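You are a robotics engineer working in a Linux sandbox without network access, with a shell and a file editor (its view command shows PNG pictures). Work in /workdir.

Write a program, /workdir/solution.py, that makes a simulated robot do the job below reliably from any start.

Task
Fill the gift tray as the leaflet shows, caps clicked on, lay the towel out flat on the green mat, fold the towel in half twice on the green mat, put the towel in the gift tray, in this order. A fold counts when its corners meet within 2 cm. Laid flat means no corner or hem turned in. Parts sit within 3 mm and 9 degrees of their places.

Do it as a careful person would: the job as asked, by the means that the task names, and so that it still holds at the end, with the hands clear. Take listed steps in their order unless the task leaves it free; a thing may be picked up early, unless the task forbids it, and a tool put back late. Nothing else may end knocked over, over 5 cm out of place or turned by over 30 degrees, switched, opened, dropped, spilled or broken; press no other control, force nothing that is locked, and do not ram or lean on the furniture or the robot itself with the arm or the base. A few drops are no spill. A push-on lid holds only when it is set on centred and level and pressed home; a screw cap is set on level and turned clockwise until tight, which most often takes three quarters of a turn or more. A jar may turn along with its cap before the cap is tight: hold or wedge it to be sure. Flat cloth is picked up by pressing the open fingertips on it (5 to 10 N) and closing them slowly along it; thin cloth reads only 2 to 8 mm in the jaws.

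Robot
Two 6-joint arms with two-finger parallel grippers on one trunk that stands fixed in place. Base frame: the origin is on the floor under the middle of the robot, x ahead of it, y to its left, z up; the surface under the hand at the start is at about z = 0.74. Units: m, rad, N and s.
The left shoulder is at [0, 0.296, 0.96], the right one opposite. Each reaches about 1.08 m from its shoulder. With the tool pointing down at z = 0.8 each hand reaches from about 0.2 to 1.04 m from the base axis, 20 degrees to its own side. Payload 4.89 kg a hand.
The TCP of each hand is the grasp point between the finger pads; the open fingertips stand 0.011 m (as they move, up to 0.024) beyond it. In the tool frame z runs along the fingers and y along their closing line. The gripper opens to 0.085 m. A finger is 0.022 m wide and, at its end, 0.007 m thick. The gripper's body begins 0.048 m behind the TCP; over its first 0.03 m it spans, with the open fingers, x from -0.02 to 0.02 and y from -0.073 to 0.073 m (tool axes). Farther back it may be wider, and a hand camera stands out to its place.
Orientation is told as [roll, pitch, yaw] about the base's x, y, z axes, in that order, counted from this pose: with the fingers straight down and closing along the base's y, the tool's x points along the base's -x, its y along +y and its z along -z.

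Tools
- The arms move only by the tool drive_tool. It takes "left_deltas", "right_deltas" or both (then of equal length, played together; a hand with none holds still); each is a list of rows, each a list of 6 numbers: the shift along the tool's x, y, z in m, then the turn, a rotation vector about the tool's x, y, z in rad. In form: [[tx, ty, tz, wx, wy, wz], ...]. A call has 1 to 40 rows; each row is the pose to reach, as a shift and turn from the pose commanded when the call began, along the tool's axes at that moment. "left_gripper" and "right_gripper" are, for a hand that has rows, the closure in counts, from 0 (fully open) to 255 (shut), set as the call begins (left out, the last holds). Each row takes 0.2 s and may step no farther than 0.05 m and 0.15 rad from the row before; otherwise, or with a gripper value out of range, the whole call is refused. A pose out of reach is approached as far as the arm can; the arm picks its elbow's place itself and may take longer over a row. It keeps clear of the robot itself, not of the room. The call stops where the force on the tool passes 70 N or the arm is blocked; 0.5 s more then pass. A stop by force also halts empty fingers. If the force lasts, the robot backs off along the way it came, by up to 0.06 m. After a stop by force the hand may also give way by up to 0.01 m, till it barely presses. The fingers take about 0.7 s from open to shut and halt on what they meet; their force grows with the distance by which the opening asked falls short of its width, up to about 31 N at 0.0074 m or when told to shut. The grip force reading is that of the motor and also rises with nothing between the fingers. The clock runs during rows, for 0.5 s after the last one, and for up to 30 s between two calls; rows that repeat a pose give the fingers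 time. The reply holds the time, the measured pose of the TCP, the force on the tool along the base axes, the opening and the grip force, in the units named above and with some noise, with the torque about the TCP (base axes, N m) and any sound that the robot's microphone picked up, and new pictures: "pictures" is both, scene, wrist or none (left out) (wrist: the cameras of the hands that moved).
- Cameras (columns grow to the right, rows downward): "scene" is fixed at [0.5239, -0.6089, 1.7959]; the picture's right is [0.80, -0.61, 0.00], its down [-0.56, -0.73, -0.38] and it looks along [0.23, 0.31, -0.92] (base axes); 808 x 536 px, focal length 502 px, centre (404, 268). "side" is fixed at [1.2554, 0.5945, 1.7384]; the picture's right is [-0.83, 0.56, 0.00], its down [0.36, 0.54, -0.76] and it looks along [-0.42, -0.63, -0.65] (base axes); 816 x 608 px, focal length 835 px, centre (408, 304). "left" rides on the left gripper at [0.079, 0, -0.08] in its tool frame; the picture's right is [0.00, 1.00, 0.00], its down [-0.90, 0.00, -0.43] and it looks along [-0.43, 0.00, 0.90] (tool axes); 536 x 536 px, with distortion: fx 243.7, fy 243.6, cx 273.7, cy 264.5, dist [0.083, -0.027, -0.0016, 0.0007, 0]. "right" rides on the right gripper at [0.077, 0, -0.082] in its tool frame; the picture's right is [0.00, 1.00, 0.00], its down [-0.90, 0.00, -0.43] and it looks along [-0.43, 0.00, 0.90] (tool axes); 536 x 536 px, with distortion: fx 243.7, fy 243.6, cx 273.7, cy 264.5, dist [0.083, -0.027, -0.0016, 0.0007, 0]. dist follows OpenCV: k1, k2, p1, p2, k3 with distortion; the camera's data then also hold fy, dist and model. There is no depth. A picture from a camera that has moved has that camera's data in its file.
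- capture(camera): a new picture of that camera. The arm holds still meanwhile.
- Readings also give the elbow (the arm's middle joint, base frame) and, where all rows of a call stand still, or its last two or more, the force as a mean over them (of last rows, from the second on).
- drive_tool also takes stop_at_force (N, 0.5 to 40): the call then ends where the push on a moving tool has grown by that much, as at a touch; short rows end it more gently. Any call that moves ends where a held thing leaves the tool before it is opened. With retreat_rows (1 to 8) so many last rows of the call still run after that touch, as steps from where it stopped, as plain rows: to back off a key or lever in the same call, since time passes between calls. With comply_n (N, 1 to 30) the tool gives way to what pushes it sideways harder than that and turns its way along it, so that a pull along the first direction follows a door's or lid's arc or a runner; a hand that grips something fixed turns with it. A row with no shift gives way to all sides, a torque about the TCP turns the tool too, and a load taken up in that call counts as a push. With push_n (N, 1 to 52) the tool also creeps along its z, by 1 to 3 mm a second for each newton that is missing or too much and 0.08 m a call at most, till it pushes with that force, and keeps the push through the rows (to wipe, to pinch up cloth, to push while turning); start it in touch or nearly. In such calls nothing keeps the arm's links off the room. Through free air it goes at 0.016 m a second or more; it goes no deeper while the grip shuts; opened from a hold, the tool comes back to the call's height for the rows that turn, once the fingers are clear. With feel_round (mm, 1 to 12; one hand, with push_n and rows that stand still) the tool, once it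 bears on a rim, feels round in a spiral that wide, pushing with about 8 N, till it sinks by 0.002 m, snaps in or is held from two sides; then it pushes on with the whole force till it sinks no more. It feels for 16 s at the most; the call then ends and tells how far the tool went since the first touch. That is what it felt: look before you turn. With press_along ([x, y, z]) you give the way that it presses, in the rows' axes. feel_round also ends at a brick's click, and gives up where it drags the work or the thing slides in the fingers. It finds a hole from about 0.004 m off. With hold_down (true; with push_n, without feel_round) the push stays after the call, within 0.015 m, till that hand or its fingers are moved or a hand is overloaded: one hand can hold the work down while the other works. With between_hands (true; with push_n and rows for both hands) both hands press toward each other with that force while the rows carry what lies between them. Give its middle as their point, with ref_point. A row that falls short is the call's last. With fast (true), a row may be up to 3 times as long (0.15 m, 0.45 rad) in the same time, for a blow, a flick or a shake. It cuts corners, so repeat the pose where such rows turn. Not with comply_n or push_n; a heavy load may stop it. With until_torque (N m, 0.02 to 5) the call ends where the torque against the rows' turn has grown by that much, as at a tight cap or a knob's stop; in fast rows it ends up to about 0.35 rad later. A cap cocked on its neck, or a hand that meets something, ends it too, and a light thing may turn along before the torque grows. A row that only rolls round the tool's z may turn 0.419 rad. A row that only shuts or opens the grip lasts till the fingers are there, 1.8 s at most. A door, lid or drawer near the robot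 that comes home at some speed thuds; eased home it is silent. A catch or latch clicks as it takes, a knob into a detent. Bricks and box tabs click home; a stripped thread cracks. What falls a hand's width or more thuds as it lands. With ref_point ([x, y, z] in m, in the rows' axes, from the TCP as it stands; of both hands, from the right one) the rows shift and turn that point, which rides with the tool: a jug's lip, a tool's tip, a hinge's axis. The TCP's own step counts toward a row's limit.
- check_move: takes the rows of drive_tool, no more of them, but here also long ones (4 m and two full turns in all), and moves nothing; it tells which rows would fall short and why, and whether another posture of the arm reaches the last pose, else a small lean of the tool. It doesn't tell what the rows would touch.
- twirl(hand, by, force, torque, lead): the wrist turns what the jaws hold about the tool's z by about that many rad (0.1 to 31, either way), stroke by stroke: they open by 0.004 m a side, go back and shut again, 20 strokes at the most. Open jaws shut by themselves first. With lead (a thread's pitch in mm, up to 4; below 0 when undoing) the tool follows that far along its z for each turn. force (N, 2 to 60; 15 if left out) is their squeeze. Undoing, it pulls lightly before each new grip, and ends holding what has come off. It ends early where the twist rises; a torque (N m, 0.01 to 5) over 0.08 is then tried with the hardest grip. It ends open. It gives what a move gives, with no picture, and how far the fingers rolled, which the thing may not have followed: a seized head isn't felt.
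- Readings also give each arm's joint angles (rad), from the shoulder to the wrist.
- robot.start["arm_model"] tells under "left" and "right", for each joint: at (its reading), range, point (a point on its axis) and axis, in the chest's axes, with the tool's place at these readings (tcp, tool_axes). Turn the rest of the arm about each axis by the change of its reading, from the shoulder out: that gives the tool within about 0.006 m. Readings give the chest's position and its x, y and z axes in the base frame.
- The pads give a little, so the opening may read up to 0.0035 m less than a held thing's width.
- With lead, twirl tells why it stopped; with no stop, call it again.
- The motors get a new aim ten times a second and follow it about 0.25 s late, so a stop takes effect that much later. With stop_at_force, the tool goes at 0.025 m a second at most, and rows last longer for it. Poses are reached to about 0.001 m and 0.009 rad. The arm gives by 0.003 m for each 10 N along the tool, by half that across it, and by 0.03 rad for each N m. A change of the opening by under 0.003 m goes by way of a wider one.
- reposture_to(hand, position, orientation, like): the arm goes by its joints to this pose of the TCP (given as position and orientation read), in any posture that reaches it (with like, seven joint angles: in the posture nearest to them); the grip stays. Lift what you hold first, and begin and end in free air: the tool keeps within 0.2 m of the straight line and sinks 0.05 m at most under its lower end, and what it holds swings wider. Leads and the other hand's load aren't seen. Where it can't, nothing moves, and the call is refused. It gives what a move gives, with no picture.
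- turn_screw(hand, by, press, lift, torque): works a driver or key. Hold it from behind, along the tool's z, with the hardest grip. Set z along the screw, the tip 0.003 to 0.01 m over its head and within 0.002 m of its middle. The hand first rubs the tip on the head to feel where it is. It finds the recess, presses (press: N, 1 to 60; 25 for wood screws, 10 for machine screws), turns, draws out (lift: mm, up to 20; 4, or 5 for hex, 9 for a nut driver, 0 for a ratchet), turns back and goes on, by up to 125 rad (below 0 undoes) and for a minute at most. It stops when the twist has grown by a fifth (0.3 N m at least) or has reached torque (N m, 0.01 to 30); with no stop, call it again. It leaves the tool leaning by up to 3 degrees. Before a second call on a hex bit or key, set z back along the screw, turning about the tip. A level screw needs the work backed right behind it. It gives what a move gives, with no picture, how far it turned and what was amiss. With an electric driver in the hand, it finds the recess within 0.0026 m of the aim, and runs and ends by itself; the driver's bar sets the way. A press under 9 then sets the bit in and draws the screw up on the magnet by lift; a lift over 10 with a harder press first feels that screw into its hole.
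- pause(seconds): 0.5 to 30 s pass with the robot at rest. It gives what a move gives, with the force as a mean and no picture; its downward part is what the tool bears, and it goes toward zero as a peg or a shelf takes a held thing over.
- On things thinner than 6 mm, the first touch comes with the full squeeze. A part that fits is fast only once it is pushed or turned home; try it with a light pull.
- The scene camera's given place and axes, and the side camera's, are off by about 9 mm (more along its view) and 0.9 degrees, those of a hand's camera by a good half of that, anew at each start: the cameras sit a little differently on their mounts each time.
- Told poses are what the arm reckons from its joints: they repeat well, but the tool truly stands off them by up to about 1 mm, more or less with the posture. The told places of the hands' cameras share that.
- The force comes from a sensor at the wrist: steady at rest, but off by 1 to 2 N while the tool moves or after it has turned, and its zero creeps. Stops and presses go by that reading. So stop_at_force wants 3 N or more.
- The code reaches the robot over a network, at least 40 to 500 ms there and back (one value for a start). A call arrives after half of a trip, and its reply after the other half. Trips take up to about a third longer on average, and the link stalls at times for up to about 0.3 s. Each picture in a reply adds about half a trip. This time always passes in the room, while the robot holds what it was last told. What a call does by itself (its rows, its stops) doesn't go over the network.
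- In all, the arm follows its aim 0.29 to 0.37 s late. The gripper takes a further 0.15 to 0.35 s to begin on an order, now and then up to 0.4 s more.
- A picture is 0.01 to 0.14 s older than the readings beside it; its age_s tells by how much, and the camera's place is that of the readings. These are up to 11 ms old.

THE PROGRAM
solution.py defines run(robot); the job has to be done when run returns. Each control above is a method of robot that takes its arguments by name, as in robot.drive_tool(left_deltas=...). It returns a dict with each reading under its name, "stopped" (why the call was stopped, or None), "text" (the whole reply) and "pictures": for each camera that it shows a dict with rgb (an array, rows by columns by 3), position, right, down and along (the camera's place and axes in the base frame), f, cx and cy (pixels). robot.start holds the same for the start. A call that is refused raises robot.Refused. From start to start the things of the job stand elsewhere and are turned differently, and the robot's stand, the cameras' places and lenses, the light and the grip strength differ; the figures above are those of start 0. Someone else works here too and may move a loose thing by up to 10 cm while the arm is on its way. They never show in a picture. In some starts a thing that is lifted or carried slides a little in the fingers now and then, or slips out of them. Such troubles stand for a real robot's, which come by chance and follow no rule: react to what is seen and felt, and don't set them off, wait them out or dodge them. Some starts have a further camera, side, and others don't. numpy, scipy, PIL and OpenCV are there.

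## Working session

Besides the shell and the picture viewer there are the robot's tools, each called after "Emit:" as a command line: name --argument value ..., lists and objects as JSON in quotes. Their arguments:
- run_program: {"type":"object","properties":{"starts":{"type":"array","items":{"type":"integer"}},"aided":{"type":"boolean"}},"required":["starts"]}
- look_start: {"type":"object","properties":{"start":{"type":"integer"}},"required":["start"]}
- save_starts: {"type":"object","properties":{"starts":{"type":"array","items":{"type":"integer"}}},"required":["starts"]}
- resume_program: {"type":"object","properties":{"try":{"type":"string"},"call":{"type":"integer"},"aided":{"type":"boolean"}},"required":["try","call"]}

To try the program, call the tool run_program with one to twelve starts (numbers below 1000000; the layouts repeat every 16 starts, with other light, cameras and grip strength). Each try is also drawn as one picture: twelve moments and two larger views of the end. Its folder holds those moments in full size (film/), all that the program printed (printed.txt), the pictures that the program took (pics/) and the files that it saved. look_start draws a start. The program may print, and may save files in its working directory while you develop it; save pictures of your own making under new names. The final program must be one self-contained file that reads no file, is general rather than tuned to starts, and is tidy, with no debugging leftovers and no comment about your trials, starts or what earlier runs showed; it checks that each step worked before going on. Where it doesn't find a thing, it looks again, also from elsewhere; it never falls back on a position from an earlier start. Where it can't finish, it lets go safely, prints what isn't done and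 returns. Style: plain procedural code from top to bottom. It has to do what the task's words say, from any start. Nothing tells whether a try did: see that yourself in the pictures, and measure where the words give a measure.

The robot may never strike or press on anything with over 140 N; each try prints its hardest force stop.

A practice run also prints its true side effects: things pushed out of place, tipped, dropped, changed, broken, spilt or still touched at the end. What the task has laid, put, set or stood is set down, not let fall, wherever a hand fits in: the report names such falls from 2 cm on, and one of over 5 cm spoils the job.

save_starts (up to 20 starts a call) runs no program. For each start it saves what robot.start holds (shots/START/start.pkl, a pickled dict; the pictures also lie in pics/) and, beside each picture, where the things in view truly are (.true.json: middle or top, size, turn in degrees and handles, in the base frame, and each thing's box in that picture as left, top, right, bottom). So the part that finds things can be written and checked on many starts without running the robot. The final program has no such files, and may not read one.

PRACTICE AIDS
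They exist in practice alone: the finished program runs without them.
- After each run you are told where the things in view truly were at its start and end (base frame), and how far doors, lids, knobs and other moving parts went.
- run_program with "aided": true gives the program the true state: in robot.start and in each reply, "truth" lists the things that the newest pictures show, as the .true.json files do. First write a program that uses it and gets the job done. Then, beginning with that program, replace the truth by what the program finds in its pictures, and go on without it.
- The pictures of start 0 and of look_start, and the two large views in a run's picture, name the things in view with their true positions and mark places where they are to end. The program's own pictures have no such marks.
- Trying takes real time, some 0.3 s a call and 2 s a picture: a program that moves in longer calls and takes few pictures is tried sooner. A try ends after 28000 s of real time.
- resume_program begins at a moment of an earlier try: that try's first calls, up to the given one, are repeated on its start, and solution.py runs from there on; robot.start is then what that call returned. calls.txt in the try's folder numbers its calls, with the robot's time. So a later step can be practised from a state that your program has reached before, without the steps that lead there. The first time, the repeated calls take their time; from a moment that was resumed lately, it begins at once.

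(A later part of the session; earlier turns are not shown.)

```bash
cd /workdir && ls && wc -l src/*.py && cat src/motion.py
```

```text
__pycache__
build.sh
ld.py
lg.sh
lint.py
mont.py
pics
runs
shots
solution.py
spread.py
src
start0
t1.py
t2.py
t3.py
t4.py
t5.py
t6.py
tops.py
tune.py
v
vis.py
  240 src/camera.py
   39 src/dev.py
   44 src/e1.py
   16 src/e2.py
   15 src/e3.py
   32 src/e4.py
  163 src/find.py
  199 src/motion.py
  187 src/shapes.py
  340 src/towel.py
 1275 total
import math

import cv2
import numpy as np
from scipy import fft, ndimage, optimize, spatial
from scipy.spatial.transform import Rotation

# ---------------------------------------------------------------- geometry

TABLE = 0.74
UP = np.array([0.0, 0.0, 1.0])
TOOL_DOWN = np.diag([-1.0, 1.0, -1.0])
HANDS = ("left", "right")
CAMERA_PLACE = np.array([0.078, 0.0, -0.081])
MAT_SIZE = np.array([0.35, 0.47])

state = {}


class GiveUp(Exception):
    """A step could not be finished."""


def vec(*values):
    return np.array(values, float)


def unit(v):
    return np.asarray(v, float) / (np.linalg.norm(v) + 1e-12)


def norm(v):
    return float(np.linalg.norm(v))


def wrap(angle, period=2 * math.pi):
    return (angle + period / 2) % period - period / 2


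def heading(angle):
    return vec(math.cos(angle), math.sin(angle), 0.0)


def bearing(v):
    return math.atan2(v[1], v[0])


def at_height(point, z):
    return vec(point[0], point[1], z)


def turn(rotation_vector):
    return Rotation.from_rotvec(rotation_vector).as_matrix()


def turn_between(a, b):
    """Rotation vector, in base axes, that takes the axes a to the axes b."""
    return Rotation.from_matrix(b @ a.T).as_rotvec()


def hand_axes(yaw=0.0, lean=0.0):
    """Tool axes with a level closing line; a positive lean points the fingers away from the camera's side."""
    return turn(UP * yaw) @ turn([0.0, -lean, 0.0]) @ TOOL_DOWN


def tip_length(opening):
    """How far the fingertips stand beyond the TCP; they swing on an arc as they close."""
    return float(np.interp(opening, [0.0, 0.009, 0.025, 0.045, 0.065, 0.085],
                           [0.0238, 0.0241, 0.0236, 0.0214, 0.0175, 0.0108]))


def counts(opening):
    return int(np.clip(round(255 * (1 - opening / 0.085)), 0, 255))


# ---------------------------------------------------------------- what the arms can reach

def arm_posture(hand, point, axes):
    """Heading of the arm, spare length of the arm, angle of the last joint and place of the first wrist joint."""
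    side = 1.0 if hand == "left" else -1.0
    shoulder = vec(0.06, 0.42 * side, 0.96)
    wrist = point - 0.242 * axes[:, 2] - shoulder
    direction = bearing(wrist) + side * math.asin(min(1.0, 0.134 / norm(wrist[:2])))
    across = heading(direction + math.pi / 2)
    link = unit(np.cross(axes[:, 2], across))
    first_wrist = wrist - 0.1 * link
    first_wrist -= across * (first_wrist @ across)
    roll = math.atan2(link @ axes[:, 1], -link @ axes[:, 0])
    return direction, 0.817 - norm(first_wrist), roll, first_wrist + shoulder


def in_reach(hand, point, axes, spare=0.008):
    _, length, roll, first_wrist = arm_posture(hand, point, axes)
    return length > spare and abs(roll) < 2.98 and first_wrist[2] > TABLE + 0.11


def tilt_and_yaw(hand, point, axes):
    """Split tool axes into a tilt off the plumb line and a yaw that the last joint can take."""
    swing = np.cross(-UP, axes[:, 2])
    tilt = unit(swing) * math.atan2(norm(swing), -axes[2, 2])
    direction = arm_posture(hand, point, axes)[0]
    return tilt, direction + wrap(bearing(-(turn(-tilt) @ axes)[:, 0]) - direction)


# ---------------------------------------------------------------- moving the arms

def note(reply):
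    state["reply"] = reply
    return reply


def reading(hand, name):
    return np.array(state["reply"][hand + "_" + name], float)


def measured(hand):
    return reading(hand, "position"), Rotation.from_euler("xyz", reading(hand, "orientation")).as_matrix() @ TOOL_DOWN


def opening(hand):
    return float(reading(hand, "opening"))


def aim(hand):
    """The pose that the hand was last told to take."""
    return state["aim"][hand]


def drive(poses, grips=None, **options):
    """Play absolute poses, one per row, as calls of drive_tool; ends early when a call is stopped."""
    length = len(next(iter(poses.values())))
    for first in range(0, length, 40):
        arguments = dict(options)
        for hand, rows in poses.items():
            p0, r0 = aim(hand)
            arguments[hand + "_deltas"] = [
                [float(x) for x in np.r_[r0.T @ (p - p0), r0.T @ turn_between(r0, r)]] for p, r in rows[first:first + 40]]
            if grips and hand in grips:
                arguments[hand + "_gripper"] = grips[hand]
        reply = note(state["robot"].drive_tool(**arguments))
        for hand, rows in poses.items():
            p, r = rows[first:first + 40][-1]
            seen_p, seen_r = measured(hand)
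            yielded = reply["stopped"] or "push_n" in options or "comply_n" in options
            lost = norm(seen_p - p) > 0.006 or norm(turn_between(seen_r, r)) > 0.04
            state["aim"][hand] = (seen_p, seen_r) if yielded or lost else (p, r)
        if reply["stopped"]:
            break
    return reply


def travel(paths, step=0.045, turn_step=0.13, rest=0, grips=None, **options):
    """Go in straight lines through the waypoints of each hand, all hands in step."""
    def coordinates(hand, point, axes):
        point = np.asarray(point, float)
        tilt, yaw = tilt_and_yaw(hand, point, axes)
        return np.r_[point, tilt, yaw]

    def pose(c):
        return c[:3], turn(c[3:6]) @ hand_axes(c[6])

    rows = {hand: [] for hand in paths}
    here = {hand: coordinates(hand, *aim(hand)) for hand in paths}
    for goals in zip(*paths.values()):
        legs = {hand: coordinates(hand, *goal) - here[hand] for hand, goal in zip(paths, goals)}
        count = int(max(max(norm(leg[:3]) / step, norm(leg[3:]) / turn_step) for leg in legs.values())) + 1
        for hand, leg in legs.items():
            rows[hand] += [pose(here[hand] + leg * k / count) for k in range(1, count + 1)]
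            here[hand] = here[hand] + leg
    return drive({hand: rows[hand] + rows[hand][-1:] * rest for hand in paths}, grips, **options)


def move(hand, point, axes=None, grip=None, **options):
    axes = aim(hand)[1] if axes is None else axes
    return travel({hand: [(point, axes)]}, grips=None if grip is None else {hand: grip}, **options)


def shift(hand, offset, **options):
    return move(hand, aim(hand)[0] + offset, **options)


def set_grip(hand, grip, rows=5, **options):
    return drive({hand: [aim(hand)] * rows}, {hand: grip}, **options)


def begin(robot):
    state.clear()
    state.update(robot=robot, reply=robot.start, mount={}, flip={})
    state["aim"] = {hand: measured(hand) for hand in HANDS}


def stretched_to(hand, point, axes, spare=0.025):
    """These axes, tilted away from the shoulder just as far as the arm needs to get to the point."""
    across = heading(arm_posture(hand, point, axes)[0] + math.pi / 2)
    for tilt in np.arange(0.0, 1.2, 0.04):
        tilted = turn(-across * tilt) @ axes
        if arm_posture(hand, point, tilted)[1] > spare:
            break
    return tilted
```

```bash
cd /workdir && cat src/camera.py src/dev.py src/e4.py
```

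```text
# ---------------------------------------------------------------- cameras

def make_view(picture, hand=None):
    """A picture with its camera; a hand camera is corrected by the measured error of its mount."""
    axes = np.column_stack([picture["right"], picture["down"], picture["along"]]).astype(float)
    u, _, vt = np.linalg.svd(axes)
    view = {"rgb": np.asarray(picture["rgb"]), "hand": hand,
            "told": (np.array(picture["position"], float), u @ vt),
            "focal": vec(picture["f"], picture.get("fy", picture["f"])), "centre": vec(picture["cx"], picture["cy"]),
            "dist": np.array(picture.get("dist", np.zeros(5)), float)}
    if hand:
        view["tool"], view["opening"] = measured(hand), opening(hand)
    return mounted(view, state.get("mount", {}).get(hand, np.zeros(6)))


def mounted(view, error):
    place, axes = view["told"]
    return dict(view, place=place + axes @ error[:3], axes=axes @ turn(error[3:6]))


def project(view, points):
    local = (np.asarray(points, float) - view["place"]) @ view["axes"]
    depth = np.maximum(local[..., 2], 1e-3)
    x, y = np.clip(local[..., 0] / depth, -1.6, 1.6), np.clip(local[..., 1] / depth, -1.6, 1.6)
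    k1, k2, p1, p2, k3 = view["dist"]
    r2 = x * x + y * y
    capped = np.minimum(r2, 2.6)
    radial = 1 + capped * (k1 + capped * (k2 + capped * k3))
    bent = np.stack([x * radial + 2 * p1 * x * y + p2 * (r2 + 2 * x * x),
                     y * radial + p1 * (r2 + 2 * y * y) + 2 * p2 * x * y], axis=-1)
    return bent * view["focal"] + view["centre"]


def rays(view, pixels):
    matrix = np.array([[view["focal"][0], 0, view["centre"][0]], [0, view["focal"][1], view["centre"][1]], [0, 0, 1]])
    flat = cv2.undistortPointsIter(np.asarray(pixels, float).reshape(-1, 1, 2), matrix, view["dist"], None, None,
                                   (cv2.TERM_CRITERIA_COUNT, 20, 0)).reshape(-1, 2)
    directions = np.column_stack([flat, np.ones(len(flat))]) @ view["axes"].T
    return directions / np.linalg.norm(directions, axis=1, keepdims=True)


def on_plane(view, pixels, z):
    directions = rays(view, pixels)
    return view["place"] + directions * ((z - view["place"][2]) / directions[:, 2])[:, None]


def sample(image, pixels):
    """Bilinear lookup of a two-dimensional array of pixel places."""
    pixels = pixels.astype(np.float32)
    return cv2.remap(image, pixels[..., 0], pixels[..., 1], cv2.INTER_LINEAR, borderMode=cv2.BORDER_CONSTANT)


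def plan_grid(middle, half_x, half_y, z, cell):
    """Points of a level grid; rows run along x and columns along y."""
    x, y = np.meshgrid(np.arange(-half_x, half_x, cell), np.arange(-half_y, half_y, cell), indexing="ij")
    return np.stack([x + middle[0], y + middle[1], np.full_like(x, z)], axis=-1)


def look(camera):
    reply = state["robot"].capture(camera=camera)
    return make_view(reply["pictures"][camera], camera if camera in HANDS else None)


def look_from(hand, point, axes, **options):
    reply = move(hand, point, axes, rest=2, pictures="wrist", **options)
    return make_view(reply["pictures"][hand], hand)


def viewpoint(hand, target, distance, yaw, lean=0.0):
    """A tool pose whose camera has the target in the part of its picture that the fingers leave free."""
    axes = hand_axes(yaw, lean)
    for _ in range(3):
        sight = axes @ unit([-0.1, 0.0, 1.0])
        point = target - sight * distance - axes @ CAMERA_PLACE
        axes = stretched_to(hand, point, axes)
    return point, axes


def gripper_boxes(width):
    """The gripper as boxes (lowest corner, highest corner) in tool axes, for a given opening."""
    inner, tip = width / 2, tip_length(width)
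    knuckle = 0.06 + 0.013 * width / 0.085
    boxes = [((-0.02, -0.04, -0.08), (0.02, 0.04, -0.048)), ((-0.04, -0.04, -0.15), (0.04, 0.04, -0.072))]
    finger = [((-0.011, inner, tip - 0.038), (0.011, inner + 0.0075, tip)),
              ((-0.008, inner, tip - 0.038), (0.008, inner + 0.014, tip - 0.02)),
              ((-0.014, inner, tip - 0.054), (0.014, inner + 0.031, tip - 0.038)),
              ((-0.02, min(inner, 0.02), -0.08), (0.02, (inner + 0.031 + knuckle) / 2, tip - 0.05)),
              ((-0.014, 0.02, -0.1), (0.014, knuckle, -0.048))]
    for low, high in finger:
        boxes += [(low, high), ((low[0], -high[1], low[2]), (high[0], -low[1], high[2]))]
    return [(np.array(low), np.array(high)) for low, high in boxes]


def box_points(low, high, spacing):
    grids = [np.linspace(a, b, int((b - a) / spacing) + 2) for a, b in zip(low, high)]
    points = np.stack(np.meshgrid(*grids, indexing="ij"), axis=-1).reshape(-1, 3)
    return points[((points == low) | (points == high)).any(axis=1)]


def free_pixels(view, margin=5):
    """Where the picture shows the room and not the camera's own gripper."""
    free = np.ones(view["rgb"].shape[:2], np.uint8)
    if view["hand"]:
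        point, axes = view["tool"]
        for low, high in gripper_boxes(view["opening"]):
            points = box_points(low, high, 0.01) @ axes.T + point
            points = points[(points - view["place"]) @ view["axes"][:, 2] > 0.01]
            cv2.fillConvexPoly(free, cv2.convexHull(project(view, points).round().astype(np.int32)), 0)
    free[:2], free[-2:], free[:, :2], free[:, -2:] = 0, 0, 0, 0
    return cv2.erode(free, cv2.getStructuringElement(cv2.MORPH_ELLIPSE, (2 * margin + 1, 2 * margin + 1)))


def colour_ratios(rgb, blur=1.0):
    """Logarithms of red over green and of blue over green, which shade leaves as they are."""
    logs = np.log(cv2.GaussianBlur(rgb.astype(np.float32), (0, 0), blur) + 6)
    return logs[..., 0] - logs[..., 1], logs[..., 2] - logs[..., 1]


def largest_patch(mask):
    count, labels, stats, _ = cv2.connectedComponentsWithStats(mask.astype(np.uint8), connectivity=4)
    return labels == 1 + np.argmax(stats[1:, cv2.CC_STAT_AREA]) if count > 1 else np.zeros(mask.shape, bool)


def find_edges(view, image, free, points, tangents, reach, signed=False):
    """Seek the clearest step in the image across each piece of a model edge.

    Returns the pixels found, the normals that were searched along and the strength of each step.
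    With signed, only steps down toward the right of the tangent, as seen from above, count.
    """
    pixels = project(view, points)
    along = project(view, points + tangents * 0.001) - pixels
    along /= np.linalg.norm(along, axis=1, keepdims=True) + 1e-9
    normals = np.column_stack([-along[:, 1], along[:, 0]])
    offsets = np.arange(-reach - 1, reach + 1.01, 0.5)
    line = pixels[:, None] + normals[:, None] * offsets[None, :, None]
    profile = sum(sample(image, line + along[:, None] * side) for side in (-1.5, 0.0, 1.5)) / 3
    profile = profile.reshape(len(points), len(offsets), -1)
    step = profile[:, :-4] - profile[:, 4:]
    step = step[..., 0] if signed else np.linalg.norm(step, axis=2)
    offsets = offsets[2:-2]
    best = np.argmax(step * (1 - 0.3 * (offsets / reach) ** 2), axis=1)
    inner = np.clip(best, 1, len(offsets) - 2)
    before, peak, after = (step[np.arange(len(points)), inner + k] for k in (-1, 0, 1))
    fine = 0.25 * (after - before) / np.maximum(2 * peak - before - after, 1e-6)
    usable = (best == inner) & (np.abs(fine) < 0.75) & sample(free, line).all(axis=1)
    found = pixels + normals * (offsets[inner] + np.clip(fine, -0.75, 0.75))[:, None]
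    return found, normals, np.where(usable, peak, 0.0)


def outline(corners, spacing, trim=0.0):
    """Points and tangents along a closed polygon, leaving out a stretch at each corner."""
    points, tangents = [], []
    for a, b in zip(corners, np.roll(corners, -1, axis=0)):
        steps = np.linspace(trim, norm(b - a) - trim, max(2, int(norm(b - a) / spacing)))
        points += [a + unit(b - a) * s for s in steps]
        tangents += [unit(b - a)] * len(steps)
    return np.array(points), np.array(tangents)


def rectangle(middle, half_x, half_y, yaw=0.0):
    """Corners, counter-clockwise from above."""
    return np.array([middle + heading(yaw) * half_x * i + heading(yaw + math.pi / 2) * half_y * j
                     for i, j in ((1, 1), (-1, 1), (-1, -1), (1, -1))])


# ---------------------------------------------------------------- the mat, and the cameras' mounts measured on it

def park(hand):
    return move(hand, vec(0.42, 0.42 if hand == "left" else -0.6, 1.06), hand_axes())


def on_mat(x, y, z=TABLE):
    middle, yaw = state["mat"]
    return at_height(middle + turn(UP * yaw) @ vec(x, y, 0), z)


def rough_mat(view):
    """Middle and yaw of the green mat in one picture, or None."""
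    grid = plan_grid((0.8, 0.0), 0.45, 0.7, TABLE, 0.004)
    red, blue = colour_ratios(view["rgb"])
    green = ((red < -0.17) & (blue < -0.15)).astype(np.uint8) * free_pixels(view)
    patch = largest_patch(cv2.morphologyEx(sample(green, project(view, grid)), cv2.MORPH_OPEN, np.ones((3, 3))))
    if patch.sum() < 2000:
        return None
    middle, sides, angle = cv2.minAreaRect(grid[patch][:, :2].astype(np.float32))
    if np.abs(np.sort(sides) - MAT_SIZE).max() > 0.05:
        return None
    return vec(*middle, TABLE), wrap(math.radians(angle), math.pi / 2)


def fit_mount(views, middle, yaw):
    """Fit the error of a camera's mount, and the mat, to the mat's edges in that camera's pictures."""
    images = [cv2.GaussianBlur(v["rgb"].astype(np.float32), (0, 0), 0.8) @ np.float32([-0.5, 1, -0.5]) for v in views]
    frees = [free_pixels(v, 22) for v in views]
    square, sides = outline(rectangle(np.zeros(3), 1.0, 1.0), 0.025, 0.03)

    def border(x):
        axes = turn(UP * x[9])
        return (square * vec(x[10], x[11], 0) / 2) @ axes.T + x[6:9], sides @ axes.T

    def errors(x):
        points = border(x)[0]
        misses = [np.sum((project(mounted(v, x), points[good]) - found) * normals, axis=1)
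                  for v, (good, found, normals) in zip(views, edges)]
        return np.concatenate(misses + [(x - guess) / spread])

    guess = np.r_[np.zeros(6), middle, yaw, MAT_SIZE]
    spread = np.r_[[0.01] * 3, [0.02] * 3, 0.05, 0.05, 0.0005, 0.1, 0.002, 0.002]
    x = guess
    for reach in (36, 16, 7, 3, 3):
        edges = []
        for view, image, free in zip(views, images, frees):
            found, normals, strength = find_edges(mounted(view, x), image, free, *border(x), reach, signed=True)
            good = strength > 5
            edges.append((good, found[good], normals[good]))
        fit = optimize.least_squares(errors, x, x_scale=spread, loss="soft_l1", f_scale=reach / 10)
        x = fit.x
    return x, float(np.median(np.abs(fit.fun))), len(fit.fun)


def calibrate(hand):
    """Measure how the hand's camera sits on its mount, by looking at the mat from several sides."""
    middle, yaw = state["mat"]
    side = 1.0 if hand == "left" else -1.0
    corner = middle + turn(UP * yaw) @ (vec(-MAT_SIZE[0], side * MAT_SIZE[1], 0) / 2)
    between = (middle + corner) / 2
    plan = [(between, 0.42, 0.0, 0.0), (between, 0.36, 1.3, -0.25), (corner, 0.2, 2.2, 0.0), (corner, 0.22, 0.9, 0.4),
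            (corner, 0.2, 0.0, -0.35), (corner, 0.22, -0.9, 0.4), (corner, 0.2, -2.2, 0.0), (between, 0.36, -1.3, -0.25)]
    views = [look_from(hand, *viewpoint(hand, target, distance, angle - 0.3 * side, lean), grip=0)
             for target, distance, angle, lean in plan]
    keep("calib_" + hand, (views, middle, yaw))
    x, miss, count = fit_mount(views, middle, yaw)
    print("calib", hand, x.round(4), miss, count)
    if miss > 0.8 or count < 200:
        return False
    state["mount"][hand] = x[:6]
    state["mat"] = at_height(x[6:9], TABLE), x[9]
    return True

import time as _time, pickle as _pickle, builtins as _b
def print(*a):
    with open('log.txt','a') as f: _b.print(*a,file=f)
_N=[0]
def keep(tag,obj):
    _N[0]+=1
    with open(f'k{_N[0]:03d}_{tag}.pkl','wb') as f: _pickle.dump(obj,f)
_T0=_time.time()
def truth(name, key='centre'):
    for t in state['reply'].get('truth') or []:
        if t['name']==name and key in t: state.setdefault('truth',{})[name,key]=t
    return state['truth'][name,key]
def show(tag,hand=None):
    r=state['reply']
    s=f"[{tag}] t={r['time']} real={_time.time()-_T0:.0f} stop={(r['stopped'] or '')[11:62]}"
    for h in ([hand] if hand else HANDS):
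        s+=f" | {h[0]} {r[h+'_position']} o={r[h+'_opening']} F={r[h+'_wrist_force']}"
    ex={k:v for k,v in r.items() if not any(k.startswith(a) for a in ('left','right','chest','truth','text','pictures','time','stopped','arm_model'))}
    print(s,ex or '')
def snap(cam):
    r=state['robot'].capture(camera=cam)
    if 'truth' in r:
        state['reply']=dict(state['reply'],truth=r['truth'])
    return r['pictures'][cam]
def towel_truth():
    t=truth('towel'); print('   towel',t['own_corners'],t['lies_open'],t['top_z']); return np.array(t['own_corners'])

_TINS={0:(0.651,-0.702),1:(0.899,-0.581),2:(0.79,-0.623),3:(0.794,-0.605),4:(1.025,-0.635),5:(0.855,-0.754),6:(0.895,-0.754),7:(0.59,-0.694),8:(0.75,-0.76),9:(0.617,-0.568),10:(0.875,-0.735),11:(0.812,-0.735),12:(0.841,-0.773),13:(0.804,-0.752),14:(1.003,-0.718),15:(0.594,-0.75)}
def layout():
    if 'layout' not in state: state['layout']=_layout()
    return state['layout']
def _layout():
    c=truth('balm tin')['centre']
    return min(_TINS,key=lambda k:norm(np.array(_TINS[k])-c[:2]))
def dev_towel():
    try:
        t=truth('towel'); print('   towel',t['own_corners'],t['lies_open']); return t
    except KeyError: return None

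NAMES=['cork insert','mist bottle','balm tin','gift case','gift card','mist cap','balm lid']
def all_truth():
    for t in state['reply'].get('truth') or []:
        if 'centre' in t: state.setdefault('truth',{})[t['name'],'centre']=t
    return {k[0]:v for k,v in state.get('truth',{}).items()}
def run(robot):
    begin(robot)
    park('right')
    park('left')
    sc=look('scene')
    state['mat']=rough_mat(sc)
    snap('scene'); all_truth()
    calibrate('right')
    move('right',at_height(aim('right')[0],1.06))
    views=[]
    for x,y,yaw,d in [(0.08,-0.36,0.0,0.32),(-0.1,-0.40,0.0,0.32),(-0.1,-0.56,0.5,0.3),(-0.1,-0.72,0.0,0.3),(0.0,-0.66,-0.6,0.3),(0.1,-0.74,0.0,0.3),(0.14,-0.64,-0.7,0.3),(0.1,-0.56,0.0,0.3)]:
        views.append(look_from('right',*viewpoint('right',on_mat(x,y),d,yaw))); T=all_truth()
    keep('survey',(views,state['mat'],state['mount'],T,sc))
    for name in NAMES:
        if name not in T: continue
        c=np.array(T[name]['centre'])
        out=arm_posture('right',c,hand_axes())[0]
        vs=[]
        for yaw,lean in [(0.0,0.0),(0.9,0.3),(-0.9,0.3)] if name in ('cork insert','mist cap','gift case','gift card') else [(0.5,0.2),(-0.5,0.2)]:
            p,r=viewpoint('right',c,0.2,out+yaw,lean)
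            lift=max(0,0.885-p[2])
            p,r=viewpoint('right',c,0.2+lift,out+yaw,lean)
            vs.append(look_from('right',p,r)); T=all_truth()
            if state['reply']['stopped']: show('stop')
        keep(name.split()[1],(vs,T))
    show('end')
```

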